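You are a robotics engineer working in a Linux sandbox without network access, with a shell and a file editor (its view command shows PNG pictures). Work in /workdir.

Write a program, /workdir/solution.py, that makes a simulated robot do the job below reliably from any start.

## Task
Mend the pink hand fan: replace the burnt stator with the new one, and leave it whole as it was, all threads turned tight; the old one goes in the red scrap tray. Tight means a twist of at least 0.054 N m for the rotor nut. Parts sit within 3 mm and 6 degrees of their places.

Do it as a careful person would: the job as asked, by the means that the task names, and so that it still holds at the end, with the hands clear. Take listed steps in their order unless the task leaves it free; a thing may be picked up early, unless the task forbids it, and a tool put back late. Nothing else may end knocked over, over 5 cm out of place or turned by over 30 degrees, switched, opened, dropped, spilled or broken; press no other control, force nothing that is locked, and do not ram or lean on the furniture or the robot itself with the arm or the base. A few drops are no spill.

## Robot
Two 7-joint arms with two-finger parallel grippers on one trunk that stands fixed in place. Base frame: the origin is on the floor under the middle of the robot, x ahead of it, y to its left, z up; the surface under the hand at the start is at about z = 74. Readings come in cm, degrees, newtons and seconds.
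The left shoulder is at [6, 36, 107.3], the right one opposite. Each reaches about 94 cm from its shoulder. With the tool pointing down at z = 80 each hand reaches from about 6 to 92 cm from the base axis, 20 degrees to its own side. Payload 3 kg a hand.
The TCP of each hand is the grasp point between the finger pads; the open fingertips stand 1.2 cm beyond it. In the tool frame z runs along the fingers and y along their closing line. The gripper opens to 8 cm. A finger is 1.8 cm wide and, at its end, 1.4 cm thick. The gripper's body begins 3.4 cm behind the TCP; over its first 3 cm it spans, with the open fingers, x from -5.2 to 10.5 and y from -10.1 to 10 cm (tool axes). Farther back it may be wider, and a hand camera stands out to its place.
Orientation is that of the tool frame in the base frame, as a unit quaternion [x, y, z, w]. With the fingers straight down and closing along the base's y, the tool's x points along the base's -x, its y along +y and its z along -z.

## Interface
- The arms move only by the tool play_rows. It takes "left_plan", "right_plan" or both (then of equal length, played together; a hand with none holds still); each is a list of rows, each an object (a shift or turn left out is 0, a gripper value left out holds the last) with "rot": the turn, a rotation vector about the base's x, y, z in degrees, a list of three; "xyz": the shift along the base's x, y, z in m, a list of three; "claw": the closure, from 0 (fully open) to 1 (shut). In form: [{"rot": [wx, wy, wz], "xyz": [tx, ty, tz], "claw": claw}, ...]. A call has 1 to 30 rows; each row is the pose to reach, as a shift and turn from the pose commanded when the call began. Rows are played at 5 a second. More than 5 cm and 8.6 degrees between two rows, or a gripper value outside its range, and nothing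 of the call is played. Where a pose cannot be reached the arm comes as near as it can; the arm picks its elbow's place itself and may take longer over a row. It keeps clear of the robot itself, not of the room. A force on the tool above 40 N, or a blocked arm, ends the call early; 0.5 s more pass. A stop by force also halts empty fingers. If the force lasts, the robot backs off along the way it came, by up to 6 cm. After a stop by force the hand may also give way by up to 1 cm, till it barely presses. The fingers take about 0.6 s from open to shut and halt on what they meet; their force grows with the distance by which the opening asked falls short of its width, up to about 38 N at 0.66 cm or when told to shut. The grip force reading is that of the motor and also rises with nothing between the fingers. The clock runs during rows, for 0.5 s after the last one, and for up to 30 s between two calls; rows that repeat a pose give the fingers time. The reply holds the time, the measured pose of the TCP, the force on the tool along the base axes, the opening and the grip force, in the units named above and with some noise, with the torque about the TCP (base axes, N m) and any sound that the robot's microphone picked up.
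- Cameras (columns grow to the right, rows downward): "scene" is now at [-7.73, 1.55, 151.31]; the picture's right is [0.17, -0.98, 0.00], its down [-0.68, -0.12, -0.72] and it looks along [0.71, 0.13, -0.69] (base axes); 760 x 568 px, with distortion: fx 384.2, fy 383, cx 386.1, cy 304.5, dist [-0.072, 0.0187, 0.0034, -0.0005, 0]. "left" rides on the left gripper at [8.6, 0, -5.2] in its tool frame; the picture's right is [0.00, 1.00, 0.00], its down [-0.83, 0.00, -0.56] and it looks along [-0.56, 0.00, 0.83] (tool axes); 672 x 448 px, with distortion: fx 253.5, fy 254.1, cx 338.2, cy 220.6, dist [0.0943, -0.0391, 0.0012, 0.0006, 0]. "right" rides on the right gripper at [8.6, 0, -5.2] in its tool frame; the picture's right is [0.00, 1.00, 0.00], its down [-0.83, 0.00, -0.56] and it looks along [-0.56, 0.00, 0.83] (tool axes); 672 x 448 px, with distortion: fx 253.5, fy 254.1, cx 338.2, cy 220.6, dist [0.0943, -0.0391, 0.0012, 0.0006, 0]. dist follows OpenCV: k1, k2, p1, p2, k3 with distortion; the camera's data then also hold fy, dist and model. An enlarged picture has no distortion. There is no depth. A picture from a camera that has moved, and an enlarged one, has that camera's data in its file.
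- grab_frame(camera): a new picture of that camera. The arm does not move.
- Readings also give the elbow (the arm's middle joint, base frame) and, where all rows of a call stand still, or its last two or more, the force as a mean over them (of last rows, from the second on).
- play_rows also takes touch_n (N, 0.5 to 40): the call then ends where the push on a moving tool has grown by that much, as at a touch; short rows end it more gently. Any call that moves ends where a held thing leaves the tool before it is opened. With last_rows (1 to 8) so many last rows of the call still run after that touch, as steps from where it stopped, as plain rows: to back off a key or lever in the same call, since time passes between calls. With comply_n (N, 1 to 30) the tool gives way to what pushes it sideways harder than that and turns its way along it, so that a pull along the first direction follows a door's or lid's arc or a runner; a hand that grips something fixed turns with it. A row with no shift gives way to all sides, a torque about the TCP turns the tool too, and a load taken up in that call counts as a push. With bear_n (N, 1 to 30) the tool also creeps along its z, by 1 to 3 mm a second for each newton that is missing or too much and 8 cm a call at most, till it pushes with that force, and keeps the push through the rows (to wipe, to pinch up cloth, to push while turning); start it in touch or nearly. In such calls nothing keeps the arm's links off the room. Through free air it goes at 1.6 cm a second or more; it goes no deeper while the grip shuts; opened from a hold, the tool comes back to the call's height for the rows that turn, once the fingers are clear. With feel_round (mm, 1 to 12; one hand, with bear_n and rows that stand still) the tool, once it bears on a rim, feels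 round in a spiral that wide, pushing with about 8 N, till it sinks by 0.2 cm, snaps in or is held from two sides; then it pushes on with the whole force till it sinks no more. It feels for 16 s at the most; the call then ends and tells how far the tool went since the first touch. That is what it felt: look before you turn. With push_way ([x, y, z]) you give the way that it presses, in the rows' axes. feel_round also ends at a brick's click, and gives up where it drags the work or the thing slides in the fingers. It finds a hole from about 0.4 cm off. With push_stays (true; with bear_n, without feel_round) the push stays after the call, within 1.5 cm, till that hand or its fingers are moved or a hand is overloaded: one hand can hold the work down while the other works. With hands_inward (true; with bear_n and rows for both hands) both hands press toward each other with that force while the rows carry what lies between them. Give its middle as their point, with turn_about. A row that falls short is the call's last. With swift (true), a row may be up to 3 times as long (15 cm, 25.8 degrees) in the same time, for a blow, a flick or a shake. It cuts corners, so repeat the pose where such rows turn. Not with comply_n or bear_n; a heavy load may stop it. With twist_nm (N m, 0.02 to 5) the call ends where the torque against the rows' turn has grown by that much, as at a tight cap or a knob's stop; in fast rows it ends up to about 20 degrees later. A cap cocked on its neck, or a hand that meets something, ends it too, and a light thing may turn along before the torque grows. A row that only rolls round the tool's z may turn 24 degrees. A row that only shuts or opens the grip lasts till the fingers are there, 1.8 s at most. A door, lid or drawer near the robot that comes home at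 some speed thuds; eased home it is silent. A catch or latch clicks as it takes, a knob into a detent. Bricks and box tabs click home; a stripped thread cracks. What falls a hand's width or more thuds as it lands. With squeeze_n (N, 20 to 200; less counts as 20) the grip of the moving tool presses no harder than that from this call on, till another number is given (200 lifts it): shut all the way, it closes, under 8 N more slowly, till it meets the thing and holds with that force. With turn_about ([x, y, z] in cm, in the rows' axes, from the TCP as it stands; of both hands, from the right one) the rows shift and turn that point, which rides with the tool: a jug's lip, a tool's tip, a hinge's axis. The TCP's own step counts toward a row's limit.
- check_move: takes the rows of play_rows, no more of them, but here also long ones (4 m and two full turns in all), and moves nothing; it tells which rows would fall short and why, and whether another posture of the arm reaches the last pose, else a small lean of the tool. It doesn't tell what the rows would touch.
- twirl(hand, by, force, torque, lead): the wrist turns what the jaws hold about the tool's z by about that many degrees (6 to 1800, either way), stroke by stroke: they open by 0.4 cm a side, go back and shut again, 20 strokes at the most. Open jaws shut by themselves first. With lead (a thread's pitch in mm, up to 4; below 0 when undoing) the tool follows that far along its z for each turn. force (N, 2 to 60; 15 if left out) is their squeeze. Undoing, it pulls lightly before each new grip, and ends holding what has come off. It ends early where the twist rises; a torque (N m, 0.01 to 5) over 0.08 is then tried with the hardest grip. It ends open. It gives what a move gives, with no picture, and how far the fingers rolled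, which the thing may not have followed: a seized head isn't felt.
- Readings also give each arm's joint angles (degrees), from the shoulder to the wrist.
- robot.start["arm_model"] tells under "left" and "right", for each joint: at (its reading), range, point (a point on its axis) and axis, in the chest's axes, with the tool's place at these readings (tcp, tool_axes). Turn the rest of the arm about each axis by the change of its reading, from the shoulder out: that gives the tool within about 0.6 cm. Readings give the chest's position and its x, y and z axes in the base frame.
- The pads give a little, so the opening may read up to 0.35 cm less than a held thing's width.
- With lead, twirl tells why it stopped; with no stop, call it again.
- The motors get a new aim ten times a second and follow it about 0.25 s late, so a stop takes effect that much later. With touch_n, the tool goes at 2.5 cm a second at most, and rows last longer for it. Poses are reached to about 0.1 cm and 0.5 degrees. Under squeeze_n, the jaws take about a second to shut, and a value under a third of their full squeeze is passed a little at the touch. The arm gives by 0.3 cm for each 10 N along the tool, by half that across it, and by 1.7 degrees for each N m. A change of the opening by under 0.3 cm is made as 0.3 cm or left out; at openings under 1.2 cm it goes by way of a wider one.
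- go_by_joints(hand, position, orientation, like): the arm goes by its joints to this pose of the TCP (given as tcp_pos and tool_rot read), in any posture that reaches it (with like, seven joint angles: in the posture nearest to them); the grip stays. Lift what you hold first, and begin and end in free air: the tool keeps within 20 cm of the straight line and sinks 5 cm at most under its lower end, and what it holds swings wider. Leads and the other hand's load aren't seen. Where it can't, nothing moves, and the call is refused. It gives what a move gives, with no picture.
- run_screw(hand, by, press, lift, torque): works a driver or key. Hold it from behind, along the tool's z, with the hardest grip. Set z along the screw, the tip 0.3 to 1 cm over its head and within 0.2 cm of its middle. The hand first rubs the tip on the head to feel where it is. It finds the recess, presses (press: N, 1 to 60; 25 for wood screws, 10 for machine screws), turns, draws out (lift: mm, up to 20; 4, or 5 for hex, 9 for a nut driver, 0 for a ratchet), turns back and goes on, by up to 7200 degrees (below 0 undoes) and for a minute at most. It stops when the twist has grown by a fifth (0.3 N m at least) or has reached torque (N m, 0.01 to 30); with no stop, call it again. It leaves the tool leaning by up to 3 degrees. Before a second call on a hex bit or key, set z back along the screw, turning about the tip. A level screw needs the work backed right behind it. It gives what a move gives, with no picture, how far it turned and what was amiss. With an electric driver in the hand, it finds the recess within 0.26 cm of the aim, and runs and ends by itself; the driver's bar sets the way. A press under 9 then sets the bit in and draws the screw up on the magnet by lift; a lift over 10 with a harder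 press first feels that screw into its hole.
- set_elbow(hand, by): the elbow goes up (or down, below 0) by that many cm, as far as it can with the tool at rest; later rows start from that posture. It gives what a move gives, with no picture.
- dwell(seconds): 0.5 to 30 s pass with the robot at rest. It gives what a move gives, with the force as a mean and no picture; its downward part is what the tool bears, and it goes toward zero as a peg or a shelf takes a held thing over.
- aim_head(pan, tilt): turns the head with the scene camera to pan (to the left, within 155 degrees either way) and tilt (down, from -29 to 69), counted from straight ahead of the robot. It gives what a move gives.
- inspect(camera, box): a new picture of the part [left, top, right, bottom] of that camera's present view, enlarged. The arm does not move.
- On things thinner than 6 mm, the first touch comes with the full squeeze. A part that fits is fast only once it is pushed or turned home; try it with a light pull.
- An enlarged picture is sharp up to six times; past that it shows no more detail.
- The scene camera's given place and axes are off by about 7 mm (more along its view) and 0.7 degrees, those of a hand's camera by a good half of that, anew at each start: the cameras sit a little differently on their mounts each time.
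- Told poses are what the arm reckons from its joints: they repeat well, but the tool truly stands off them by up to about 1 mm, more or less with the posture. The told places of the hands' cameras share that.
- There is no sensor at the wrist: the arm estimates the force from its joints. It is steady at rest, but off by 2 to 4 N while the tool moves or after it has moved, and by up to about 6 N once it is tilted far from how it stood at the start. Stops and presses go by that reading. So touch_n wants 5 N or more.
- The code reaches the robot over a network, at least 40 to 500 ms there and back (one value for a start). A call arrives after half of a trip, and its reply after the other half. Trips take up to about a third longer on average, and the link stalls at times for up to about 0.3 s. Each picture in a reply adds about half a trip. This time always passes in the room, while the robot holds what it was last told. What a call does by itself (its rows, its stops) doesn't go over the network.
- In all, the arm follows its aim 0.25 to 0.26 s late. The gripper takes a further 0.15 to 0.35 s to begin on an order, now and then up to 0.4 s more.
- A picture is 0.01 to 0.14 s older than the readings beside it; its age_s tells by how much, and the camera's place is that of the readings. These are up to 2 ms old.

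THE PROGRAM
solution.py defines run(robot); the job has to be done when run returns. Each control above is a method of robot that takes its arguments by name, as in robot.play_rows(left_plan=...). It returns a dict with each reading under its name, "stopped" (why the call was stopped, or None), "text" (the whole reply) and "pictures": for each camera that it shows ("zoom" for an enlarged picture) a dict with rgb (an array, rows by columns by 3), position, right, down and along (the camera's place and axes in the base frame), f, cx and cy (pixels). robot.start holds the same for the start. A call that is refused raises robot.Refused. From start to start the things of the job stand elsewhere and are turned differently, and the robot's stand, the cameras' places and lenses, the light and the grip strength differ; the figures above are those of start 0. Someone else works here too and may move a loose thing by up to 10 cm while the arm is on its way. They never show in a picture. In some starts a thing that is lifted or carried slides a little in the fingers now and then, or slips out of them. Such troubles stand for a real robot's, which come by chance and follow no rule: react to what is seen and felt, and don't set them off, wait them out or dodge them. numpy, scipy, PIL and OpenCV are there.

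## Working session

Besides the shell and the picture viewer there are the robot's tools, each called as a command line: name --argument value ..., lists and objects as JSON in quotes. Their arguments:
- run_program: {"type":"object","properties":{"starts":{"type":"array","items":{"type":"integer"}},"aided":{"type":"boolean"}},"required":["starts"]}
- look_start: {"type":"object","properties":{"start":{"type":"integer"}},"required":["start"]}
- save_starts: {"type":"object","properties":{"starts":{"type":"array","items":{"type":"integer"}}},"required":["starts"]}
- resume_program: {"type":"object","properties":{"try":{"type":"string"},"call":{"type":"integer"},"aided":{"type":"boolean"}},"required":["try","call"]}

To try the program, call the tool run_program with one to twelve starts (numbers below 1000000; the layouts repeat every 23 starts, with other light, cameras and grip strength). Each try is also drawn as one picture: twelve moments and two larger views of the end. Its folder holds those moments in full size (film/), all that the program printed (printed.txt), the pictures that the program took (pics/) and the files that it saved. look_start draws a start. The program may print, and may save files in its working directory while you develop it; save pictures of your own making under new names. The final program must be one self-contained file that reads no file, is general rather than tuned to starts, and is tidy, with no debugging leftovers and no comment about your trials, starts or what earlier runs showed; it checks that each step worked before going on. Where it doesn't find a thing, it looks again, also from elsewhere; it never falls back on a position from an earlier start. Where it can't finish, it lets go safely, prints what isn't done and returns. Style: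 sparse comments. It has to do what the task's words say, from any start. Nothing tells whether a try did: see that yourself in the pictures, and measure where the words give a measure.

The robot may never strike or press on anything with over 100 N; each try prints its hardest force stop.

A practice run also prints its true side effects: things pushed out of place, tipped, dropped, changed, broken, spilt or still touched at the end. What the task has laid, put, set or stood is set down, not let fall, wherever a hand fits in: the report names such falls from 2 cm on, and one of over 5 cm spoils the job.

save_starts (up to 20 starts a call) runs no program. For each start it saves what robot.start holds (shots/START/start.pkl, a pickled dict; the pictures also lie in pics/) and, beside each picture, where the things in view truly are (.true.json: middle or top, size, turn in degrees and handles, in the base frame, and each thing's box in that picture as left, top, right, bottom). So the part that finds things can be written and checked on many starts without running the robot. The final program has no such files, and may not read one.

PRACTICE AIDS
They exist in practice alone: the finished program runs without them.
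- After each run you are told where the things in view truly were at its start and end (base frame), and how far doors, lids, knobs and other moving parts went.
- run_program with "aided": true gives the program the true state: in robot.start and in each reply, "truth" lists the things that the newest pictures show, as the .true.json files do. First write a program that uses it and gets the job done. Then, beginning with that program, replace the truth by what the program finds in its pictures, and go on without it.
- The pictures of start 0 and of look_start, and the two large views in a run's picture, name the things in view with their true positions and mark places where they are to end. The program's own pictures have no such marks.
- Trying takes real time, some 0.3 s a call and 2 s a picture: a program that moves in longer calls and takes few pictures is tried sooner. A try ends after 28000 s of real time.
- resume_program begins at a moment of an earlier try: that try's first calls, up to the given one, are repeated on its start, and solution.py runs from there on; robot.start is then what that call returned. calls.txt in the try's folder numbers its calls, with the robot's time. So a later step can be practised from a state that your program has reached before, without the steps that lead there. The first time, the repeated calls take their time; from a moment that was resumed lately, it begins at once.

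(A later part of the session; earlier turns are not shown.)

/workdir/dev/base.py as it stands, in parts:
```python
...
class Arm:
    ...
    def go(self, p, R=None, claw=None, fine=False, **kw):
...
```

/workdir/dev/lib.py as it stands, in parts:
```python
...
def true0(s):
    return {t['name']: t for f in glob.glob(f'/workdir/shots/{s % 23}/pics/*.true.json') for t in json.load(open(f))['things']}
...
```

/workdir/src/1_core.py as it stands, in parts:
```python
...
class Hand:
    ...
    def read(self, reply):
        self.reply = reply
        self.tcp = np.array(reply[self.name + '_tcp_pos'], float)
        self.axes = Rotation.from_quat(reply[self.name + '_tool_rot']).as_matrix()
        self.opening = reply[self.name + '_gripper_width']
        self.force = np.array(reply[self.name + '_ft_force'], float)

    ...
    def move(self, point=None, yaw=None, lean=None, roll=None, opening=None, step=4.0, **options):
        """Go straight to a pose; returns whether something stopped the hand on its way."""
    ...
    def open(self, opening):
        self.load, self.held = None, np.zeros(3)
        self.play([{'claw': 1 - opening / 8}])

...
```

```bash
cd /workdir && cat src/4_job.py
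```

```text
CARRY_Z = BENCH + 10


class Job:
    def __init__(self, robot):
        self.robot = robot
        self.hands = [Hand(robot, 'left'), Hand(robot, 'right')]
        self.worker, self.holder = self.hands
        self.axis = self.heading = self.tray = None
        self.fixed, self.overviews = [], []
        self.fitted = [BURNT, ROTOR, NUT, GUARD]
        self.lies = {}
        self.fit_yaw = {}

    # What stands where

    def blocks(self, without=None):
        if self.axis is None:
            return []
        back = -way(self.heading)
        blocks = self.fixed + [
            post(self.axis, 4.7, RIM_Z + (0.5 if GUARD in self.fitted else 0.15)), post(self.axis, 5.4, BENCH + 2.8),
            post(self.axis, 1.6 if GUARD in self.fitted else 1.0, max([SHAFT_TOP] + [p.seat for p in self.fitted])),
            Block(self.axis + 8.5 * back, self.heading, 4.6, 2.6, LABEL_Z + 0.1),
            Block(self.axis + 4.2 * back, self.heading, 11.4, 7.1, BENCH + 0.85)]
        if self.tray:
            middle, long = self.tray
            for b, out, half in zip((0, 90, 180, 270), (6.2, 4.7) * 2, (5, 6.5) * 2):
                blocks.append(Block(middle + out * way(long + b), long + b, 0.35, half, BENCH + 3))
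        return blocks + [post(spot, p.radius, BENCH + p.height) for p, spot in self.lies.items() if p is not without]

    def travel(self, hand, point, yaw, lean=0.0):
        """Rise, cross over clear of everything, and come down to the point."""
        top = max(CARRY_Z, point[2], min(hand.aim[2], CARRY_Z + 4))
        if hand.aim[2] < top - 0.5:
            hand.go(at(hand.aim, top), step=2)
        here, there = np.r_[hand.aim, hand.angles], np.r_[at(point, top), yaw, lean, 0]
        routes = [[there]]
        if self.axis is not None:
            inward = at(self.axis - 12 * way(self.heading), top + 2)
            routes += [[np.r_[there[:3], here[3:]], there], [np.r_[here[:3], there[3:]], there],
                       [np.r_[inward, here[3:]], np.r_[inward, there[3:]], there]]

        def room(route):
            poses = np.concatenate([np.linspace(a, b, 12) for a, b in zip([here] + route, route)])
            return min(min(hand_clearance(p[:3], attitude(*p[3:]), hand.opening, self.blocks()), 1.5)
                       + 5 * min(hand.spare_reach(p[:3], attitude(*p[3:])) - 0.1, 0) for p in poses)

        for pose in max(routes, key=room):
            hand.go(pose[:3], *pose[3:])
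        if point[2] < top - 0.05:
            hand.go(point, step=2)

    def rest(self, hand):
        self.travel(hand, np.array([42, 44 * hand.side, BENCH + 26]), 0)

    def find_fan(self):
        found = find_fixture(View(self.robot.start['pictures']['scene']))
        for hand in self.hands:
            self.rest(hand)
        for pan, tilt in ((0, 45), (20, 45), (-20, 45), (0, 58)):
            if found:
                break
            self.robot.aim_head(pan=pan, tilt=tilt)
            found = find_fixture(View(self.robot.grab_frame(camera='scene')['pictures']['scene']))
        if not found:
            raise Trouble('the fan is not to be seen')
        return found

    def calibrate(self, hand, label, heading):
        """Find the hand camera's mounting error from views of the label; returns the label's place and turn."""
        hand.open(8)
        for shift, height in ((0, 12), (-4, 15), (4, 15)):
            self.travel(hand, label + shift * way(heading) + height * UP, heading)
            seen = Sighting(hand.zoom(label, 6), LABEL, label, 5, 1.6, heading + np.arange(-12, 13, 4), 0.07)
            if seen.share > 0.7:
                break
        else:
            raise Trouble('the label on the fan is not to be seen')
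        label, heading = at(seen.centre, LABEL_Z), seen.turn
        sightings = []
        for turn, height in ((0, 12), (0, 4), (-90, 4), (-180, 4), (-180, 12), (-135, 8), (-45, 8), (45, 6)):
            hand.go(label + height * UP, heading + turn * hand.side)
            seen = Sighting(View(hand.zoom(label, 3).picture), LABEL, label, 2.2, 1.6, [heading], 0.045)
            if seen.share > 0.7:
                sightings.append(seen)
            if len(sightings) >= 5:
                hand.error, label, scatter = mounting_error(sightings)
                if scatter < 0.06:
                    return label, np.median([s.turn for s in sightings])
        raise Trouble(f'the {hand.name} camera gives no steady view of the fan')

    def survey(self):
        label, heading = self.find_fan()
        self.worker, self.holder = sorted(self.hands, key=lambda h: apart(h.shoulder, label))
        hand = self.worker
        label, self.heading = self.calibrate(hand, label, heading)
        self.axis = label + LABEL_TO_AXIS * way(self.heading)
        for back, turn in ((1, -180), (3, 0)):
            hand.go(at(self.axis - back * way(self.heading), BENCH + 22), self.heading + turn * hand.side)
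            self.overviews.append(hand.look())
        leaflet = find_leaflet(self.overviews[1], self.axis, self.heading)
        if leaflet:
            foot, back, half = leaflet
            self.fixed.append(Block(foot + 9.7 * way(back), back, 10, half + 2, BENCH + 27, slope=0.35))
        for view in self.overviews:
            self.tray = find_tray(view, self.axis, 42) or self.tray
        peg = find_box(self.overviews[1], self.axis, 30, BENCH + 0.4, lambda rgb: blueness(rgb) > 0.3, 25)
        if peg:
            self.fixed += [Block(*peg, 2.6, 2.6, BENCH + 0.5), post(peg[0], 0.5, BENCH + 1.2)]
        self.seek(NEW, self.overviews)

    def sight(self, hand, part, near, within, depth=0.02, step=None):
        size = np.abs(part.outline[:, 0]).max()
        view = hand.zoom(near + part.outline[:, 2].min() * UP, size + within + 0.3)
        return Sighting(view, part.outline, near, within, depth, step=step or part.step)

    def find_axis(self, depth=0.08):
        """Measure the basket's rim and return how far it is raised."""
        for rise in (0, 2, 2):
            if rise:
                self.worker.go(self.worker.aim + rise * UP)
            near = at(self.axis, RIM_Z)
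            seen = Sighting(self.worker.zoom(near, 5.3), RIM, near, 0.7, depth, step=0.04)
            if seen.share > 0.3:
                self.axis = seen.centre
                return
        raise Trouble('the rim of the fan is not where it was')

    def fan_raised(self):
        near = at(self.axis, RIM_Z + 0.2)
        return Sighting(self.worker.zoom(near, 5.3), RIM, near, 0.5, 0.5, step=0.04).centre[2] > RIM_Z + 0.18

    def seek(self, part, views=()):
        """Look over the bench till the part is found lying on it."""
        hand, last = self.worker, self.lies.pop(part, self.axis)
        stands = [last] + sorted((np.array([x, y, 0.0]) for x in (50, 70) for y in (-24, 0, 24)), key=lambda s: apart(s, last))
        refuted = []

        def pictures():
            yield from views
            for stand in stands:
                while hand.spare_reach(at(stand, BENCH + 20), attitude(0)) < 1 or hand_clearance(at(stand, BENCH + 20), attitude(0), 8, self.fixed) < 6:
                    stand = stand + (hand.shoulder - stand) / apart(hand.shoulder, stand)
                for turn in (0, -160):
                    self.travel(hand, at(stand, BENCH + 20), bearing(stand - hand.shoulder) + turn * hand.side)
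                    yield hand.look()

        for view in pictures():
            for lump in [l for l in lumps(view, last, part) if clearance(l, self.blocks()) > 0][:3]:
                near = at(lump, BENCH + part.height)
                if any(apart(near, r) < 1.5 for r in refuted):
                    continue
                if self.inspect_lump(part, near):
                    return
                refuted.append(near)
        raise Trouble(f'the {part.name} is not to be found')

    def inspect_lump(self, part, near):
        hand = self.worker
        stand = at(near, BENCH + 16)
        for _ in range(40):
            yaw = bearing(near - hand.shoulder)
            if hand.spare_reach(stand, attitude(yaw)) > 1 and hand_clearance(stand, attitude(yaw), 8, self.blocks()) > 2:
                break
            stand = stand - way(yaw)
        self.travel(hand, stand, yaw)
        seen = self.sight(hand, part, near, 1.5, step=1.3 * part.step)
        if seen.share > 0.4:
            self.lies[part] = seen.centre
        return part in self.lies

    # Handling loose parts

    def free_spots(self, part, hands):
        """Bare places on the mat within easy reach of the hands, nearest to the fan first."""
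        spots = grid(at(self.axis, BENCH), 32, 2).reshape(-1, 3)
        good = clearance(spots, self.blocks(without=part)) > part.radius + 3.5
        if self.tray:
            good &= apart(spots, self.tray[0]) > 9
        for hand in hands:
            good &= hand.spare_reach(spots + 2 * UP, attitude(0)) > 2
        disc = np.concatenate([r * way(np.arange(0, 360, 30)) for r in (0.5, part.radius / 2 + 1, part.radius + 2)])
        good &= np.any([is_mat(view.sample(spots[:, None] + disc)).all(1) for view in self.overviews], axis=0)
        spots = spots[good]
        return spots[np.argsort(apart(spots, self.axis + 4 * self.worker.side * way(self.heading + 90)))][:60]

    def put_down(self, hand, point, yaw, lean, opening):
        self.travel(hand, point + 1.2 * UP, yaw, lean)
        if not hand.lower(point[2] - 0.8):
            raise Trouble(f'the {hand.load.name} met nothing to stand on')
        hand.open(opening)
        hand.go(hand.aim + 4 * UP, step=2)

    def park(self, hand):
        part, (yaw_before, lean, _) = hand.load, hand.angles
        spots = self.free_spots(part, {hand, self.worker})
        if not len(spots):
            raise Trouble(f'there is no room for the {part.name}')
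        _, spot, yaw, lean = plan_grip(hand, part, spots, self.blocks(without=part), yaw_before, leans=[lean])
        if spot is None:
            raise Trouble(f'there is no room for the {part.name}')
        self.put_down(hand, grip_point(spot, part, yaw, lean), yaw, lean, part.opening)
        self.lies[part] = spot

    def fetch(self, part):
        """Leave the part upright in the working hand, by way of a nearer place if it lies awkwardly."""
        for _ in range(10):
            if part not in self.lies:
                self.seek(part)
            spot, blocks = self.lies[part], self.blocks(without=part)
            plans = {h: plan_grip(h, part, [spot], blocks, self.heading) for h in self.hands}
            hand = max(plans, key=lambda h: plans[h][0] - (1 if h is self.holder else 0))
            merit, _, yaw, lean = plans[hand]
            if merit == -np.inf:
                raise Trouble(f'the {part.name} lies out of reach')
            if hand is self.holder:
                self.rest(self.worker)
                if hand.error is NO_ERROR:
                    self.calibrate(hand, at(self.axis - LABEL_TO_AXIS * way(self.heading), LABEL_Z), self.heading)
            if self.pick(hand, part, yaw, lean) and (lean or hand is self.holder):
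                self.park(hand)
            if hand is self.holder:
                self.rest(hand)
            if self.worker.load:
                return
        raise Trouble(f'the {part.name} could not be picked up')

    def pick(self, hand, part, yaw, lean):
        spot = at(self.lies[part], BENCH + part.height)
        hand.open(part.opening + 2)
        self.travel(hand, grip_point(spot, part, yaw, lean) + 4.5 * UP, yaw, lean)
        seen = self.sight(hand, part, spot, 1.0)
        if seen.share < 0.35:
            if hand is self.holder:
                self.rest(hand)
            self.seek(part)
            return False
        self.lies[part] = seen.centre
        if apart(seen.centre, spot) > 0.6:
            return False
        point = grip_point(seen.centre, part, yaw, lean)
        hand.go(point + 2.5 * UP, opening=part.opening)
        hand.move(point, step=0.4, touch_n=6)
        if hand.tcp[2] > point[2] + 0.3 or not hand.grip(part):
            hand.open(part.opening)
            return False
        del self.lies[part]
        hand.go(hand.aim + 1.5 * UP, step=1)
        return True

    # The fan

    def take_hold(self):
        """The other hand presses the handle into the nest, clear of the button."""
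        hand, ahead = self.holder, way(self.heading)
        point = at(self.axis - 9 * ahead, LABEL_Z + 1.3)
        self.travel(self.worker, at(self.axis, BENCH + 14), self.heading - 180 * self.worker.side)
        hand.go(point - 5 * ahead + 22 * hand.side * way(self.heading + 90) + 14 * UP, self.heading, 70, -180 * hand.side, opening=0)
        hand.go(point - 5 * ahead + 5 * UP)
        hand.go(point + 1.2 * UP, step=2)
        if not hand.lower(point[2] - 0.7):
            raise Trouble('the handle is not where it was')
        hand.play([{}] * 10, bear_n=25, push_way=[0, 0, -1], push_stays=True)

    def let_go(self):
        hand, ahead = self.holder, way(self.heading)
        hand.aim = hand.tcp
        hand.go(hand.aim + 2 * UP, step=0.7)
        hand.go(hand.aim - 5 * ahead + 3 * UP)
        hand.go(hand.aim + 22 * hand.side * way(self.heading + 90) + 9 * UP)
        self.rest(hand)

    def grip_fitted(self, part, yaw, top=None, squeeze=20):
        hand, z = self.worker, (top or part.seat) + part.above
        hand.go(at(self.axis, max(z + 2, SHAFT_TOP + 2.2)), yaw, opening=part.opening, step=2)
        hand.move(at(self.axis, z), step=0.4, touch_n=6)
        if hand.tcp[2] > z + 0.3 or not hand.grip(part, squeeze):
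            hand.open(part.opening)
            raise Trouble(f'the {part.name} could not be gripped')

    def check_seated(self, part, slack=0.15):
        hand = self.worker
        hand.go(at(self.axis, part.seat + 4.5), opening=6.5, step=2)
        seen = self.sight(hand, part, at(self.axis, part.seat), 0.6, depth=0.6)
        return seen.share > 0.35 and abs(seen.centre[2] - part.seat) < slack

    def pull_guard(self):
        hand = self.worker
        self.take_hold()
        seen = self.sight(hand, GUARD, at(self.axis, GUARD.seat), 0.8)
        if seen.share < 0.4:
            raise Trouble('the guard is not to be seen')
        self.axis = seen.centre
        self.grip_fitted(GUARD, hand.angles[0], squeeze=35)
        hand.go(hand.aim + 1.2 * UP, step=0.15)
        hand.go(hand.aim + 3 * UP, step=1)
        self.fitted.remove(GUARD)
        self.let_go()
        hand.go(yaw=self.heading)
        self.park(hand)

    def stroke(self, start, end, turned, squeeze=20):
        """Regrip the nut, which stands turned degrees off its seat, and turn it from yaw start to yaw end."""
        hand = self.worker
        heights = [NUT.seat + NUT.above + PITCH * max(t, 0) / 360 for t in (turned, turned + end - start)]
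        if abs(hand.angles[0] - start) > 1 or not hand.load:
            hand.open(NUT.opening)
            hand.go(at(self.axis, heights[0]), start)
            if not hand.grip(NUT, squeeze):
                raise Trouble('the nut could not be gripped')
        hand.go(at(self.axis, heights[1]), end)
        return turned + end - start

    def nut_holds(self):
        """Lift the gripped nut a little and see whether the fan comes along."""
        hand = self.worker
        hand.go(hand.aim + 0.4 * UP, step=0.2)
        holds = self.fan_raised()
        if holds:
            hand.go(hand.aim - 0.4 * UP, step=0.2)
        return holds

    def undo_nut(self):
        hand = self.worker
        low, high = hand.yaw_range(self.axis)
        hand.open(6.5)
        self.travel(hand, at(self.axis, CARRY_Z), low)
        self.find_axis()
        self.grip_fitted(NUT, low)
        turned = 0
        while turned < THREAD + 60 or self.nut_holds():
            if turned > 2 * THREAD:
                raise Trouble('the nut does not come off')
            turned = self.stroke(low, high, min(turned, THREAD) if turned < THREAD else turned)
        self.fitted.remove(NUT)
        hand.go(hand.aim + 2 * UP, step=1)
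        hand.go(yaw=self.heading)
        self.park(hand)

    def lift_off(self, part):
        hand = self.worker
        hand.open(6.5)
        self.travel(hand, at(self.axis, CARRY_Z), self.heading)
        self.find_axis()
        self.grip_fitted(part, self.heading)
        self.fitted.remove(part)
        hand.go(at(hand.aim, SHAFT_TOP + part.height + part.above + 0.8), step=0.4)

    def scrap(self):
        hand = self.worker
        for _ in range(3):
            middle, long = self.tray
            spots = np.array([middle + a * way(long) + b * way(long + 90) for a in np.arange(-4, 4.1) for b in np.arange(-2.5, 2.6, 0.5)])
            spots = spots[np.argsort(apart(spots, middle))]
            _, spot, yaw, lean = plan_grip(hand, BURNT, spots, self.blocks(), self.heading, BENCH + 0.4)
            if spot is None:
                raise Trouble('the tray is out of reach')
            point = grip_point(spot, BURNT, yaw, lean, BENCH + 0.4)
            self.travel(hand, at(point, BENCH + 16), yaw, lean)
            self.tray = find_tray(hand.look(), middle, 24) or self.tray
            if apart(self.tray[0], middle) < 0.7:
                break
        self.put_down(hand, point + 0.3 * UP, yaw, lean, BURNT.opening)

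    def in_hand(self):
        """Measure where the held part sits between the fingers."""
        hand, part = self.worker, self.worker.load
        seen = self.sight(hand, part, hand.tcp + hand.axes @ hand.held, 0.5, depth=0.3)
        if seen.share > 0.25:
            hand.held = (seen.centre - hand.tcp) @ hand.axes
        return seen

    def slide_on(self, part, first_touch, end):
        """Centre the held part over the shaft and lower it till its top is at the height end."""
        hand = self.worker
        for miss in [np.zeros(3)] + [0.08 * way(b) for b in (0, 180, 90, 270)]:
            offset = attitude(*hand.angles) @ hand.held - miss
            hand.go(at(self.axis, first_touch + 1.0) - offset, step=2)
            for height in (0.75, 0.5, 0.25):
                hand.go(at(self.axis, first_touch + height) - offset)
            hand.move(at(self.axis, end - 0.5) - offset, step=0.12, touch_n=5)
            if hand.tcp[2] + offset[2] < end + 0.2:
                return
            hand.go(at(self.axis, BENCH + 14))
            self.find_axis()
            self.in_hand()
        raise Trouble(f'the {part.name} does not go on')

    def bring(self, part, yaw):
        hand = self.worker
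        self.fetch(part)
        self.travel(hand, at(self.axis, BENCH + 14), yaw)
        self.find_axis()
        return self.in_hand()

    def fit(self, part, first_touch):
        hand = self.worker
        seen = self.bring(part, self.heading)
        if part is NEW:
            pole = bright_bearing(seen.view, seen.centre, [1.08, 1.13], 6)
            hand.go(yaw=hand.angles[0] + wrap(self.heading + 30 - pole, 60))
        self.slide_on(part, first_touch, part.seat)
        hand.open(part.opening)
        self.fitted.append(part)
        if not self.check_seated(part):
            raise Trouble(f'the {part.name} does not sit right')

    def screw_nut(self):
        hand = self.worker
        low, high = hand.yaw_range(self.axis)
        self.bring(NUT, high)
        start = NUT.seat + PITCH * THREAD / 360
        self.slide_on(NUT, start + 0.15, start)
        turned = self.stroke(high, low, THREAD)
        if not self.nut_holds():
            raise Trouble('the nut does not take the thread')
        self.fitted.append(NUT)
        while turned > 170:
            turned = self.stroke(high, max(low, high - turned + 150), turned)
        hand.open(NUT.opening)

    def tighten_nut(self):
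        """Turn on with the handle held till the pads slide over the nut's lobes and it stays behind."""
        hand = self.worker
        self.take_hold()
        self.find_axis()
        middle = self.heading - 185 * hand.side
        hand.go(at(self.axis, NUT.seat + 2.5), middle + 30, opening=NUT.opening)
        hand.go(at(self.axis, NUT.seat + NUT.above), step=0.5)
        before, still = None, 0
        for _ in range(16):
            self.stroke(middle + 30, middle - 30, 0, squeeze=25)
            hand.open(NUT.opening + 1)
            foot = at(self.axis, ROTOR.seat + 0.05)
            lobes = bright_bearing(hand.zoom(foot, 2), foot, [0.88, 0.92, 0.96, 1.0], 9, arc=60)
            still = still + 1 if before is not None and abs(wrap(lobes - before, 40)) < 6 else 0
            before = lobes
            if still == 2:
                break
        seated = self.check_seated(NUT)
        self.let_go()
        if still < 2 or not seated:
            raise Trouble('the nut does not come tight')

    def snap_guard(self):
        hand = self.worker
        self.bring(GUARD, self.heading - 180 * hand.side)
        hand.grip(GUARD, 35)
        offset = attitude(*hand.angles) @ hand.held
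        hand.go(at(self.axis, GUARD.seat + 1.6) - offset, step=2)
        hand.move(at(self.axis, GUARD.seat - 0.5) - offset, step=0.12, touch_n=5)
        hand.play([{}] * 12, bear_n=22)
        hand.open(GUARD.opening)
        self.fitted.append(GUARD)
        if not self.check_seated(GUARD, 0.1):
            raise Trouble('the guard does not snap home')

    def mend(self):
        self.survey()
        self.pull_guard()
        self.undo_nut()
        self.lift_off(ROTOR)
        self.park(self.worker)
        self.lift_off(BURNT)
        self.scrap()
        self.fit(NEW, SHAFT_TOP + NEW.height)
        self.fit(ROTOR, SHAFT_TOP + 0.8)
        self.screw_nut()
        self.tighten_nut()
        self.snap_guard()
        self.rest(self.worker)


def find_tray(view, near, within):
    return find_box(view, near, within, BENCH + 3, lambda rgb: redness(rgb) > 0.55, 125)


def run(robot):
    Job(robot).mend()
```

```bash
cd /workdir && cat dev/lib.py && cat dev/t10.py && cat dev/mont.py && cat dev/last.sh && ls runs runs/023_start0 runs/023_start0/pics | head -80
```

```text
import sys, json, glob, time
for _f in sorted(glob.glob('/workdir/src/*.py')): exec(compile(open(_f).read(), _f, 'exec'))
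np.set_printoptions(precision=3, suppress=True, linewidth=200)
def load(path):
    path = path.replace('.png', '')
    d = json.load(open(path + '.json')); d['rgb'] = cv2.imread(path + '.png')[..., ::-1].copy(); return d
def true0(s):
    return {t['name']: t for f in glob.glob(f'/workdir/shots/{s % 23}/pics/*.true.json') for t in json.load(open(f))['things']}
def overlay(v, items, pts=(), k=2):
    im = cv2.resize(v.picture['rgb'][..., ::-1], None, fx=k, fy=k, interpolation=cv2.INTER_CUBIC)
    for c, r in items:
        for p in v.pixels(c + r * way(np.arange(0, 360, 7.5))): cv2.circle(im, tuple(np.round((p + 0.5) * k - 0.5).astype(int).tolist()), 1, (0, 255, 0), -1)
    for q in pts:
        for p in v.pixels(q): cv2.circle(im, tuple(np.round((p + 0.5) * k - 0.5).astype(int).tolist()), 1, (255, 0, 0), -1)
    return im
def planim(v, c, half, n=500):
    return np.nan_to_num(v.sample(grid(np.array(c, float), half, 2 * half / n)))[::-1, ::-1, ::-1].astype(np.uint8).copy()
def tile(ims, cols, path='/workdir/view/a.png'):
    H = max(i.shape[0] for i in ims); W = max(i.shape[1] for i in ims)
    ims = [cv2.copyMakeBorder(i, 0, H - i.shape[0], 0, W - i.shape[1], cv2.BORDER_CONSTANT) for i in ims]
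    while len(ims) % cols: ims.append(ims[0] * 0)
    cv2.imwrite(path, np.vstack([np.hstack(ims[r:r + cols]) for r in range(0, len(ims), cols)]))
exec(open('dev/lib.py').read())
ims=[]
for s in (0,3,13,17,19):
    T=true0(s); G=np.array(T['front guard']['centre']); err=np.load(f'dev/err{s}.npy')
    fs=[f for f in sorted(glob.glob(f'runs/023_start{s}/pics/*_[lr]*t.png')) if '000_' not in f][:2]
    V=[View(load(f),err) for f in fs]
    print(s,'leaf',find_leaflet(V[1],G,0),'tray',[(lambda r:r and ((r[0]-G)[:2],round(r[1])))(find_tray(v,G,42)) for v in V], 'peg',(lambda r:r and ((r[0]-G)[:2],round(r[1])))(find_box(V[1],G,30,BENCH+0.4,lambda rgb: blueness(rgb)>0.3,25)))
    print('   S',T['new stator']['centre'][:2],[lumps(v,G,NEW)[:4,:2].round(1).tolist() for v in V])
    if s in (0,13,19):
        for v in V:
            p,rgb=bench_plan(v,G,40,0.18); im=np.nan_to_num(rgb).astype(np.uint8); im[is_mat(rgb)]//=3; ims.append(im[::-1,::-1,::-1].copy())
tile(ims,3)
import sys, cv2, numpy as np, glob
# usage: mont.py out cols scale files...
out, cols, sc = sys.argv[1], int(sys.argv[2]), float(sys.argv[3])
ims=[]
for f in sys.argv[4:]:
    im=cv2.imread(f)
    im=cv2.resize(im,None,fx=sc,fy=sc,interpolation=cv2.INTER_AREA if sc<1 else cv2.INTER_CUBIC)
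    lab='/'.join(f.split('/')[-3:]).replace('pics/','').replace('.png','')
    cv2.putText(im,lab,(3,14),cv2.FONT_HERSHEY_SIMPLEX,0.45,(0,0,0),3); cv2.putText(im,lab,(3,14),cv2.FONT_HERSHEY_SIMPLEX,0.45,(0,255,255),1)
    ims.append(im)
H=max(i.shape[0] for i in ims); W=max(i.shape[1] for i in ims)
ims=[cv2.copyMakeBorder(i,0,H-i.shape[0],0,W-i.shape[1],cv2.BORDER_CONSTANT) for i in ims]
while len(ims)%cols: ims.append(ims[0]*0)
cv2.imwrite(out,np.vstack([np.hstack(ims[r:r+cols]) for r in range(0,len(ims),cols)]))
D=$(ls -d runs/* | tail -1)
runs:
003_start0
004_start0
005_start0
006_start0
007_start0
008_start0
009_start0
010_start0
011_start0
012_start0
013_start0
014_start0
015_start0
016_start0
017_start0
018_start0
019_start0
020_start0
021_start0
022_start0
023_start0
023_start13
023_start17
023_start19
023_start3
023_start8
024_start0

runs/023_start0:
calls.txt
film
film.png
pics
printed.txt
solution.py

runs/023_start0/pics:
000_left.json
000_left.png
000_right.json
000_right.png
000_scene.json
000_scene.png
003_scene.json
003_scene.png
005_zoom.json
005_zoom.png
007_zoom.json
007_zoom.png
009_zoom.json
009_zoom.png
012_zoom.json
012_zoom.png
014_zoom.json
014_zoom.png
016_zoom.json
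016_zoom.png
018_left.json
018_left.png
021_zoom.json
021_zoom.png
023_zoom.json
023_zoom.png
025_left.json
025_left.png
028_left.json
028_left.png
029_zoom.json
029_zoom.png
```

View /workdir/start0/pics/000_scene.png

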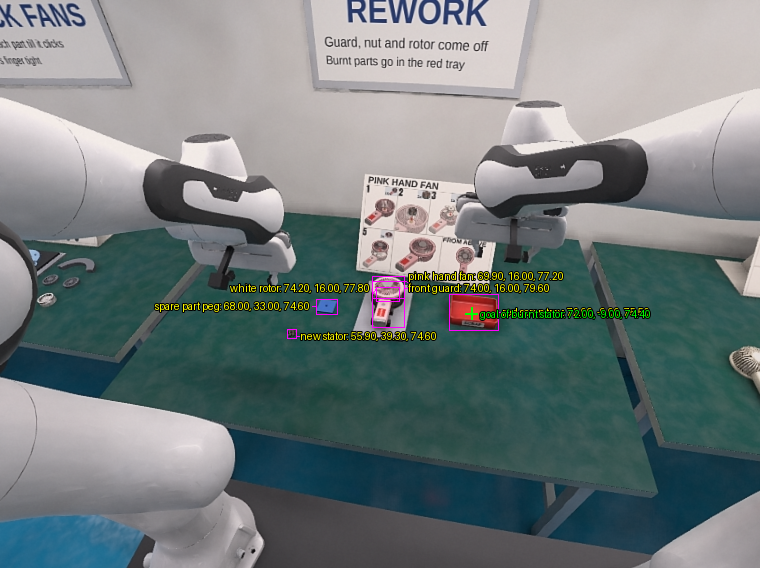

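```bash
cd /workdir && cat > dev/hook.py <<'EOF'


# ---- development hook ----
import functools, traceback
np.set_printoptions(precision=2, suppress=True, linewidth=200)
_S = {'depth': 0, 'truth': {}, 't': 0, 'n': 0}
_NAMES = {'guard': 'front guard', 'nut': 'rotor nut', 'rotor': 'white rotor', 'burnt stator': 'burnt stator', 'new stator': 'new stator'}


def _say(*a):
    print(f"[{_S['n']:4d} {_S['t']:6.1f}]" + ' ' * _S['depth'], *a)


def _fmt(a):
    if isinstance(a, (Part, Hand)): return a.name
    if isinstance(a, (float, np.floating)): return f'{a:.2f}'
    if isinstance(a, Sighting): return f'<{a.centre} share {a.share:.2f} score {a.score:.2f}>'
    if isinstance(a, View): return 'view'
    if isinstance(a, (list, tuple)): return '(' + ', '.join(_fmt(x) for x in a) + ')'
    return str(a)


def _true(name):
    t = _S['truth'].get(name)
    if not t: return ''
    top = np.array(t['centre']) + [0, 0, t['size'][2] / 2]
    return f"true {top} yaw {t.get('yaw')} tilt {t.get('tilt')}"


class _Robot:
    def __init__(self, r):
        self._r, self.start, self.Refused = r, r.start, r.Refused
        for t in r.start.get('truth', []): _S['truth'][t['name']] = t

    def __getattr__(self, k):
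        f = getattr(self._r, k)
        def call(**kw):
            out = f(**kw)
            _S['n'] += 1; _S['t'] = out.get('time', _S['t'])
            for t in out.get('truth', []): _S['truth'][t['name']] = t
            heard = [l for l in out['text'].split('\n') if 'heard' in l]
            if out.get('stopped') or heard: _say('  !', k, (out.get('stopped') or '')[:150], heard)
            return out
        return call


def _wrap(cls, name, enter=True):
    f = getattr(cls, name)
    @functools.wraps(f)
    def g(self, *a, **k):
        if enter: _say(name, *[_fmt(x) for x in a])
        _S['depth'] += 1
        try:
            out = f(self, *a, **k)
        except Exception as e:
            _say('raised', type(e).__name__, e); raise
        finally:
            _S['depth'] -= 1
        extra = ''
        if name == 'sight': extra = a[1].name + ' ' + _true(_NAMES[a[1].name])
        if name == 'find_axis': extra = f'{self.axis} ' + _true('pink hand fan')
        if name == 'survey': extra = f'{self.worker.name} axis {self.axis} head {self.heading:.1f} err {self.worker.error} tray {self.tray} fixed {[(b.centre[:2], round(b.heading), round(b.width, 1)) for b in self.fixed]}'
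        if name == 'in_hand': extra = f'held {self.worker.held}'
        if name == 'slide_on': extra = f'tcp {self.worker.tcp} f {self.worker.force}'
        if name == 'grip': extra = f'{self.opening} tcp {self.tcp}'
        if out is not None or extra: _say('=', name, _fmt(out) if out is not None else '', extra)
        return out
    setattr(cls, name, g)


for _n in [n for n in vars(Job) if not n.startswith('_') and n not in ('blocks', 'travel', 'free_spots', 'stroke', 'rest', 'pictures') and callable(getattr(Job, n))]:
    _wrap(Job, _n, enter=_n not in ('sight', 'find_axis', 'in_hand', 'fan_raised', 'check_seated', 'nut_holds'))
_run = run


def run(robot):
    try:
        _run(_Robot(robot))
    except Exception:
        traceback.print_exc(file=__import__('sys').stdout)
    _say('END')
EOF
cat > dev/build.sh <<'EOF'
#!/bin/sh
cd /workdir && cat src/*.py > solution.py
if [ "$1" != "final" ]; then cat dev/hook.py >> solution.py; fi
python -c "import ast;ast.parse(open('/workdir/solution.py').read())"
EOF
chmod +x dev/build.sh && dev/build.sh && python - <<'EOF'
exec(open('/workdir/dev/lib.py').read())
for s in range(23):
    T=true0(s); G=np.array(T['front guard']['centre']); S=np.array(T['new stator']['centre']) if 'new stator' in T else None
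    print(s, G[:2], None if S is None else S[:2], T['pink hand fan'].get('yaw'), T['front guard'].get('yaw'))
print(T['front guard'])
EOF
```

```text
0 [74. 16.] [55.9 39.3] -90.0 -90.0
1 [69.  6.] [51.5 24.4] -90.0 -90.0
2 [79. 16.] [89.5 10. ] -90.0 -90.0
3 [79. -4.] [81.6  7.2] -90.0 -90.0
4 [69.  6.] [71.  -6.4] -90.0 -90.0
5 [69.  6.] [46.8 23.4] -90.0 -90.0
6 [74. 11.] [70.2 -1.9] -90.0 -90.0
7 [79. 11.] [80.9 23. ] -90.0 -90.0
8 [64.  6.] [53.2 16.2] -90.0 -90.0
9 [74. 16.] [78.4 33.8] -90.0 -90.0
10 [79. 16.] [83.9 28.4] -90.0 -90.0
11 [69.  1.] [70.6 25.5] -90.0 -90.0
12 [79. 16.] [82.4 27.4] -90.0 -90.0
13 [64. 16.] [73.1 13.3] -90.0 -90.0
14 [64. -4.] [42.6 -0.5] -90.0 -90.0
15 [69. 16.] [78.2 30. ] -90.0 -90.0
16 [69.  1.] [63.9 25.8] -90.0 -90.0
17 [74. -4.] [68.4 23. ] -90.0 -90.0
18 [79. 11.] [53.4 16.6] -90.0 -90.0
19 [74.  6.] [60.3 21. ] -90.0 -90.0
20 [74.  1.] [62.7 13.8] -90.0 -90.0
21 [74.  6.] [70.  -3.4] -90.0 -90.0
22 [69.  6.] [48.   5.5] -90.0 -90.0
{'name': 'front guard', 'centre': [69.0, 6.0, 79.6], 'size': [9.2, 9.2, 2.0], 'yaw': -90.0, 'tilt': 0, 'foot_top_z': [78.6, 80.6], 'box': [185, 211, 257, 266]}
```

run_program --starts '[0,1,19]' --aided true

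```text
start 0: the program ran to its end; ended at 64 s after 35 calls; force stops 0; side effects: rework guard is still touched; picture: runs/025_start0/film.png
truly, at the start (base frame, cm): new stator middle [55.9, 39.3, 74.6], turned -10.0 degrees; white rotor middle [74.2, 16.0, 77.8], turned -90.0 degrees; front guard middle [74.0, 16.0, 79.6], turned -90.0 degrees; rework scrap top [72.0, -9.0, 74.4], turned -90.0 degrees; red scrap tray middle [72.0, -9.0, 75.5], turned -90.0 degrees; spare part peg middle [68.0, 33.0, 74.6], turned -90.0 degrees; pink hand fan middle [69.9, 16.0, 77.2], turned -90.0 degrees
truly, at the end (base frame, cm): new stator middle [55.9, 39.3, 74.6], turned -10.0 degrees; white rotor middle [74.2, 16.0, 77.8], turned -90.0 degrees; rotor nut middle [74.0, 16.0, 79.4], turned -90.0 degrees; front guard middle [74.0, 16.0, 83.8], turned -90.0 degrees; rework scrap top [72.0, -9.0, 74.4], turned -90.0 degrees; pink hand fan middle [69.9, 16.0, 77.2], turned -90.0 degrees; spare part peg middle [68.0, 33.0, 74.6], turned -90.0 degrees; leaflet middle [94.7, 7.0, 87.3], turned -92.0 degrees; red scrap tray middle [72.0, -9.0, 75.5], turned -90.0 degrees
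[   0    0.0] mend
[   0    0.0]  survey
[   0    0.0]   find_fan
[   2    3.8]   = find_fan ([64.   15.75 78.4 ], 0) 
[   2    3.8]   calibrate left [64.   15.75 78.4 ] 0
[  15   19.9]   = calibrate ([64.17 15.99 78.4 ], -0.23) 
[  19   27.4]   seek new stator (view, view)
[  19   27.4]    inspect_lump new stator [55.52 39.8  75.03]
[  21   30.2]     = sight <[55.9  39.29 75.03] share 0.85 score 0.61> new stator true [55.9  39.3  75.15] yaw -10.0 tilt 0
[  21   30.2]    = inspect_lump True 
[  21   30.2]  = survey  left axis [73.97 15.95 78.4 ] head -0.2 err [-0.17  0.1  -0.76 -0.29 -0.23 -0.13] tray (array([71.87, -8.85, 74.  ]), 90.0) fixed [(array([94.85,  6.7 ]), -3, np.float64(23.3)), (array([68.07, 33.05]), 0, 2.6), (array([68.07, 33.05]), 0, 0)]
[  21   30.2]  pull_guard
[  21   30.2]   take_hold
[  27   50.5]      ! play_rows stopped in row 12 (right hand): the force on the tool changed by as much as was asked; the commanded pose now lies on the row's line, as far along as  []
[  29   53.1]   = sight <[73.96 15.99 80.56] share 0.75 score 0.51> guard true [74.  16.  80.6] yaw -90.0 tilt 0
[  29   53.1]   grip_fitted guard -180.23
[  33   60.6]     ! play_rows  ['heard: pop']
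[  34   62.5]   let_go
[  35   63.8]    raised Trouble the right hand was held up: out of reach
[  35   63.8]   raised Trouble the right hand was held up: out of reach
[  35   63.8]  raised Trouble the right hand was held up: out of reach
Traceback (most recent call last):
  File "solution.py", line 1070, in run
    _run(_Robot(robot))
    ~~~~^^^^^^^^^^^^^^^
  File "solution.py", line 992, in run
    Job(robot).mend()
    ~~~~~~~~~~~~~~~^^
  File "solution.py", line 1046, in g
    out = f(self, *a, **k)
  File "solution.py", line 973, in mend
    self.pull_guard()
    ~~~~~~~~~~~~~~~^^
  File "solution.py", line 1046, in g
    out = f(self, *a, **k)
  File "solution.py", line 811, in pull_guard
    self.let_go()
    ~~~~~~~~~~~^^
  File "solution.py", line 1046, in g
    out = f(self, *a, **k)
  File "solution.py", line 781, in let_go
    hand.go(hand.aim + 2 * UP, step=0.7)
    ~~~~~~~^^^^^^^^^^^^^^^^^^^^^^^^^^^^^
  File "solution.py", line 193, in go
    raise Trouble(f'the {self.name} hand was held up: {self.reply["stopped"] or "out of reach"}')
<run_path>.Trouble: the right hand was held up: out of reach
[  35   63.8] END

start 1: the program ran to its end; ended at 73 s after 35 calls; force stops 0; side effects: rework guard is still touched; picture: runs/025_start1/film.png
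truly, at the start (base frame, cm): new stator middle [51.5, 24.4, 74.6], turned -130.0 degrees; white rotor middle [69.2, 6.0, 77.8], turned -90.0 degrees; front guard middle [69.0, 6.0, 79.6], turned -90.0 degrees; rework scrap top [67.0, -19.0, 74.4], turned -90.0 degrees; red scrap tray middle [67.0, -19.0, 75.5], turned -90.0 degrees; spare part peg middle [63.0, 23.0, 74.6], turned -90.0 degrees; pink hand fan middle [64.8, 6.0, 77.2], turned -90.0 degrees
truly, at the end (base frame, cm): new stator middle [51.5, 24.4, 74.6], turned -130.0 degrees; white rotor middle [69.2, 6.0, 77.8], turned -90.0 degrees; rotor nut middle [69.0, 6.0, 79.4], turned -90.0 degrees; front guard middle [69.0, 6.0, 83.8], turned -90.0 degrees; rework scrap top [67.0, -19.0, 74.4], turned -90.0 degrees; pink hand fan middle [64.8, 6.0, 77.2], turned -90.0 degrees; spare part peg middle [63.0, 23.0, 74.6], turned -90.0 degrees; leaflet middle [90.9, 12.8, 87.3], turned -88.0 degrees; red scrap tray middle [67.0, -19.0, 75.5], turned -90.0 degrees
[   0    0.0] mend
[   0    0.0]  survey
[   0    0.0]   find_fan
[   2    4.6]   = find_fan ([59.25  6.25 78.4 ], 0) 
[   2    4.6]   calibrate left [59.25  6.25 78.4 ] 0
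[  15   24.1]   = calibrate ([59.22  6.   78.4 ], 0.40) 
[  19   32.7]   seek new stator (view, view)
[  19   32.7]    inspect_lump new stator [51.02 24.67 75.03]
[  21   35.8]     = sight <[51.55 24.47 75.03] share 0.86 score 0.65> new stator true [51.5  24.4  75.15] yaw -130.0 tilt 0
[  21   35.8]    = inspect_lump True 
[  21   35.8]  = survey  left axis [69.02  6.07 78.4 ] head 0.4 err [-0.45  0.11  0.72 -0.05 -0.06  0.  ] tray (array([ 67.22, -19.03,  74.  ]), 90.0) fixed [(array([90.95, 12.97]), 2, np.float64(23.5)), (array([62.82, 22.87]), 90, 2.6), (array([62.82, 22.87]), 0, 0)]
[  21   35.8]  pull_guard
[  21   35.8]   take_hold
[  27   58.9]      ! play_rows stopped in row 12 (right hand): the force on the tool changed by as much as was asked; the commanded pose now lies on the row's line, as far along as  []
[  29   61.7]   = sight <[69.04  5.98 80.55] share 0.81 score 0.47> guard true [69.   6.  80.6] yaw -90.0 tilt 0
[  29   61.7]   grip_fitted guard -179.60
[  33   70.1]     ! play_rows  ['heard: pop']
[  34   71.7]   let_go
[  35   73.2]    raised Trouble the right hand was held up: out of reach
[  35   73.2]   raised Trouble the right hand was held up: out of reach
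[  35   73.2]  raised Trouble the right hand was held up: out of reach
Traceback (most recent call last):
  File "solution.py", line 1070, in run
    _run(_Robot(robot))
    ~~~~^^^^^^^^^^^^^^^
  File "solution.py", line 992, in run
    Job(robot).mend()
    ~~~~~~~~~~~~~~~^^
  File "solution.py", line 1046, in g
    out = f(self, *a, **k)
  File "solution.py", line 973, in mend
    self.pull_guard()
    ~~~~~~~~~~~~~~~^^
  File "solution.py", line 1046, in g
    out = f(self, *a, **k)
  File "solution.py", line 811, in pull_guard
    self.let_go()
    ~~~~~~~~~~~^^
  File "solution.py", line 1046, in g
    out = f(self, *a, **k)
  File "solution.py", line 781, in let_go
    hand.go(hand.aim + 2 * UP, step=0.7)
    ~~~~~~~^^^^^^^^^^^^^^^^^^^^^^^^^^^^^
  File "solution.py", line 193, in go
    raise Trouble(f'the {self.name} hand was held up: {self.reply["stopped"] or "out of reach"}')
<run_path>.Trouble: the right hand was held up: out of reach
[  35   73.2] END

start 19: the program ran to its end; ended at 65 s after 35 calls; force stops 0; side effects: rework guard is still touched; picture: runs/025_start19/film.png
truly, at the start (base frame, cm): new stator middle [60.3, 21.0, 74.6], turned -3.0 degrees; white rotor middle [74.2, 6.0, 77.8], turned -90.0 degrees; front guard middle [74.0, 6.0, 79.6], turned -90.0 degrees; rework scrap top [72.0, -19.0, 74.4], turned -90.0 degrees; red scrap tray middle [72.0, -19.0, 75.5], turned -90.0 degrees; pink hand fan middle [69.8, 6.0, 77.2], turned -90.0 degrees; spare part peg middle [68.0, 23.0, 74.6], turned -90.0 degrees
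truly, at the end (base frame, cm): new stator middle [60.3, 21.0, 74.6], turned -3.0 degrees; white rotor middle [74.2, 6.0, 77.8], turned -90.0 degrees; rotor nut middle [74.0, 6.0, 79.4], turned -90.0 degrees; front guard middle [74.0, 6.0, 83.6], turned -90.0 degrees; rework scrap top [72.0, -19.0, 74.4], turned -90.0 degrees; pink hand fan middle [69.8, 6.0, 77.2], turned -90.0 degrees; spare part peg middle [68.0, 23.0, 74.6], turned -90.0 degrees; leaflet middle [99.0, 10.5, 87.3], turned -107.0 degrees; red scrap tray middle [72.0, -19.0, 75.5], turned -90.0 degrees
[   0    0.0] mend
[   0    0.0]  survey
[   0    0.0]   find_fan
[   2    4.4]   = find_fan ([66.5   5.75 78.4 ], 0) 
[   2    4.4]   calibrate left [66.5   5.75 78.4 ] 0
[  15   21.0]   = calibrate ([64.25  6.05 78.4 ], 0.20) 
[  19   28.5]   seek new stator (view, view)
[  19   28.5]    inspect_lump new stator [60.25 21.24 75.03]
[  21   30.7]     = sight <[60.3  21.13 75.03] share 0.79 score 0.63> new stator true [60.3  21.   75.15] yaw -3.0 tilt 0
[  21   30.7]    = inspect_lump True 
[  21   30.7]  = survey  left axis [74.05  6.09 78.4 ] head 0.2 err [ 0.1  -0.3  -0.7   0.12 -0.04  0.01] tray (array([ 72.05, -19.01,  74.  ]), 90.0) fixed [(array([97.11,  3.53]), -16, np.float64(16.0)), (array([67.95, 22.99]), 90, 2.6), (array([67.95, 22.99]), 0, 0)]
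[  21   30.7]  pull_guard
[  21   30.7]   take_hold
[  27   51.2]      ! play_rows stopped in row 12 (right hand): the force on the tool changed by as much as was asked; the commanded pose now lies on the row's line, as far along as  []
[  29   53.9]   = sight <[74.07  6.08 80.53] share 0.74 score 0.50> guard true [74.   6.  80.6] yaw -90.0 tilt 0
[  29   53.9]   grip_fitted guard -179.80
[  33   61.3]     ! play_rows  ['heard: pop']
[  34   63.3]   let_go
[  35   64.5]    raised Trouble the right hand was held up: out of reach
[  35   64.5]   raised Trouble the right hand was held up: out of reach
[  35   64.5]  raised Trouble the right hand was held up: out of reach
Traceback (most recent call last):
  File "solution.py", line 1070, in run
    _run(_Robot(robot))
    ~~~~^^^^^^^^^^^^^^^
  File "solution.py", line 992, in run
    Job(robot).mend()
    ~~~~~~~~~~~~~~~^^
  File "solution.py", line 1046, in g
    out = f(self, *a, **k)
  File "solution.py", line 973, in mend
    self.pull_guard()
    ~~~~~~~~~~~~~~~^^
  File "solution.py", line 1046, in g
    out = f(self, *a, **k)
  File "solution.py", line 811, in pull_guard
    self.let_go()
    ~~~~~~~~~~~^^
  File "solution.py", line 1046, in g
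    out = f(self, *a, **k)
  File "solution.py", line 781, in let_go
    hand.go(hand.aim + 2 * UP, step=0.7)
    ~~~~~~~^^^^^^^^^^^^^^^^^^^^^^^^^^^^^
  File "solution.py", line 193, in go
    raise Trouble(f'the {self.name} hand was held up: {self.reply["stopped"] or "out of reach"}')
<run_path>.Trouble: the right hand was held up: out of reach
[  35   64.5] END
```

```bash
cd /workdir && python - <<'EOF'
import re
p='dev/hook.py'; s=open(p).read()
s=s.replace('''    print(f"[{_S['n']:4d} {_S['t']:6.1f}]" + ' ' * _S['depth'], *a)''','''    with open('log.txt', 'a') as f: print(f"[{_S['n']:4d} {_S['t']:6.1f}]" + ' ' * _S['depth'], *a, file=f)''')
s=s.replace('''    except Exception:
        traceback.print_exc(file=__import__('sys').stdout)''','''    except Exception as e:
        _say(traceback.format_exc())
        print('EXC', type(e).__name__, e, [f.name for f in traceback.extract_tb(e.__traceback__) if f.name not in ('g', 'run')])''')
s=s.replace("(out.get('stopped') or '')[:150]","(out.get('stopped') or '')[:110]")
open(p,'w').write(s)
p='src/4_job.py'; s=open(p).read()
s=s.replace('''        hand.aim = hand.tcp
        hand.go(hand.aim + 2 * UP, step=0.7)
''','''        hand.move(hand.aim + 2.5 * UP, step=0.7)
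''')
open(p,'w').write(s)
EOF
dev/build.sh
```

```text
(no output)
```

run_program --starts '[0,1,19]' --aided true

```text
start 0: the program ran to its end; ended at 486 s after 288 calls; force stops 0; side effects: none; picture: runs/026_start0/film.png
truly, at the start (base frame, cm): new stator middle [55.9, 39.3, 74.6], turned -10.0 degrees; white rotor middle [74.2, 16.0, 77.8], turned -90.0 degrees; front guard middle [74.0, 16.0, 79.6], turned -90.0 degrees; rework scrap top [72.0, -9.0, 74.4], turned -90.0 degrees; red scrap tray middle [72.0, -9.0, 75.5], turned -90.0 degrees; spare part peg middle [68.0, 33.0, 74.6], turned -90.0 degrees; pink hand fan middle [69.9, 16.0, 77.2], turned -90.0 degrees
truly, at the end (base frame, cm): white rotor middle [74.0, 16.0, 77.8], turned -90.0 degrees; rotor nut middle [73.9, 16.1, 79.4], turned 87.0 degrees; front guard middle [79.8, 36.1, 75.0], turned 90.0 degrees; burnt stator middle [71.6, -8.9, 74.9], turned -89.0 degrees; rework scrap top [72.0, -9.0, 74.4], turned -90.0 degrees; pink hand fan middle [69.7, 16.0, 77.2], turned -90.0 degrees; spare part peg middle [68.0, 33.0, 74.6], turned -90.0 degrees; leaflet middle [94.7, 7.0, 87.3], turned -92.0 degrees; red scrap tray middle [72.0, -9.0, 75.5], turned -90.0 degrees
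EXC Trouble the nut does not come tight ['mend', 'tighten_nut']

start 1: the program ran to its end; ended at 312 s after 149 calls; force stops 0; side effects: rework fan was pushed out of place; rework fan is still touched; picture: runs/026_start1/film.png
truly, at the start (base frame, cm): new stator middle [51.5, 24.4, 74.6], turned -130.0 degrees; white rotor middle [69.2, 6.0, 77.8], turned -90.0 degrees; front guard middle [69.0, 6.0, 79.6], turned -90.0 degrees; rework scrap top [67.0, -19.0, 74.4], turned -90.0 degrees; red scrap tray middle [67.0, -19.0, 75.5], turned -90.0 degrees; spare part peg middle [63.0, 23.0, 74.6], turned -90.0 degrees; pink hand fan middle [64.8, 6.0, 77.2], turned -90.0 degrees
truly, at the end (base frame, cm): new stator middle [69.1, 6.1, 80.5], turned -153.0 degrees; white rotor middle [45.3, 9.9, 75.0], turned -90.0 degrees; rotor nut middle [75.0, 17.9, 74.5], turned 47.0 degrees; front guard middle [71.1, 32.1, 75.0], turned 90.0 degrees; burnt stator middle [66.8, -19.0, 74.9], turned -110.0 degrees; rework scrap top [67.0, -19.0, 74.4], turned -90.0 degrees; pink hand fan middle [65.0, 6.1, 80.4], turned -90.0 degrees; spare part peg middle [63.0, 23.0, 74.6], turned -90.0 degrees; leaflet middle [90.9, 12.8, 87.3], turned -88.0 degrees; red scrap tray middle [67.0, -19.0, 75.5], turned -90.0 degrees
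EXC Trouble the new stator does not sit right ['mend', 'fit']

start 19: the program ran to its end; ended at 274 s after 149 calls; force stops 0; side effects: rework fan was pushed out of place; rework fan is still touched; picture: runs/026_start19/film.png
truly, at the start (base frame, cm): new stator middle [60.3, 21.0, 74.6], turned -3.0 degrees; white rotor middle [74.2, 6.0, 77.8], turned -90.0 degrees; front guard middle [74.0, 6.0, 79.6], turned -90.0 degrees; rework scrap top [72.0, -19.0, 74.4], turned -90.0 degrees; red scrap tray middle [72.0, -19.0, 75.5], turned -90.0 degrees; pink hand fan middle [69.8, 6.0, 77.2], turned -90.0 degrees; spare part peg middle [68.0, 23.0, 74.6], turned -90.0 degrees
truly, at the end (base frame, cm): new stator middle [74.0, 6.1, 79.9], turned -33.0 degrees; white rotor middle [52.2, 18.1, 75.0], turned -89.0 degrees; rotor nut middle [74.1, 30.0, 74.5], turned 25.0 degrees; front guard middle [80.0, 21.9, 75.0], turned 90.0 degrees; burnt stator middle [71.2, -19.2, 74.9], turned -109.0 degrees; rework scrap top [71.9, -19.0, 74.4], turned -90.0 degrees; pink hand fan middle [69.9, 6.1, 79.8], turned -89.0 degrees; spare part peg middle [68.0, 23.0, 74.6], turned -90.0 degrees; leaflet middle [99.0, 10.5, 87.3], turned -107.0 degrees; red scrap tray middle [71.9, -19.0, 75.5], turned -90.0 degrees
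EXC Trouble the new stator does not sit right ['mend', 'fit']
```

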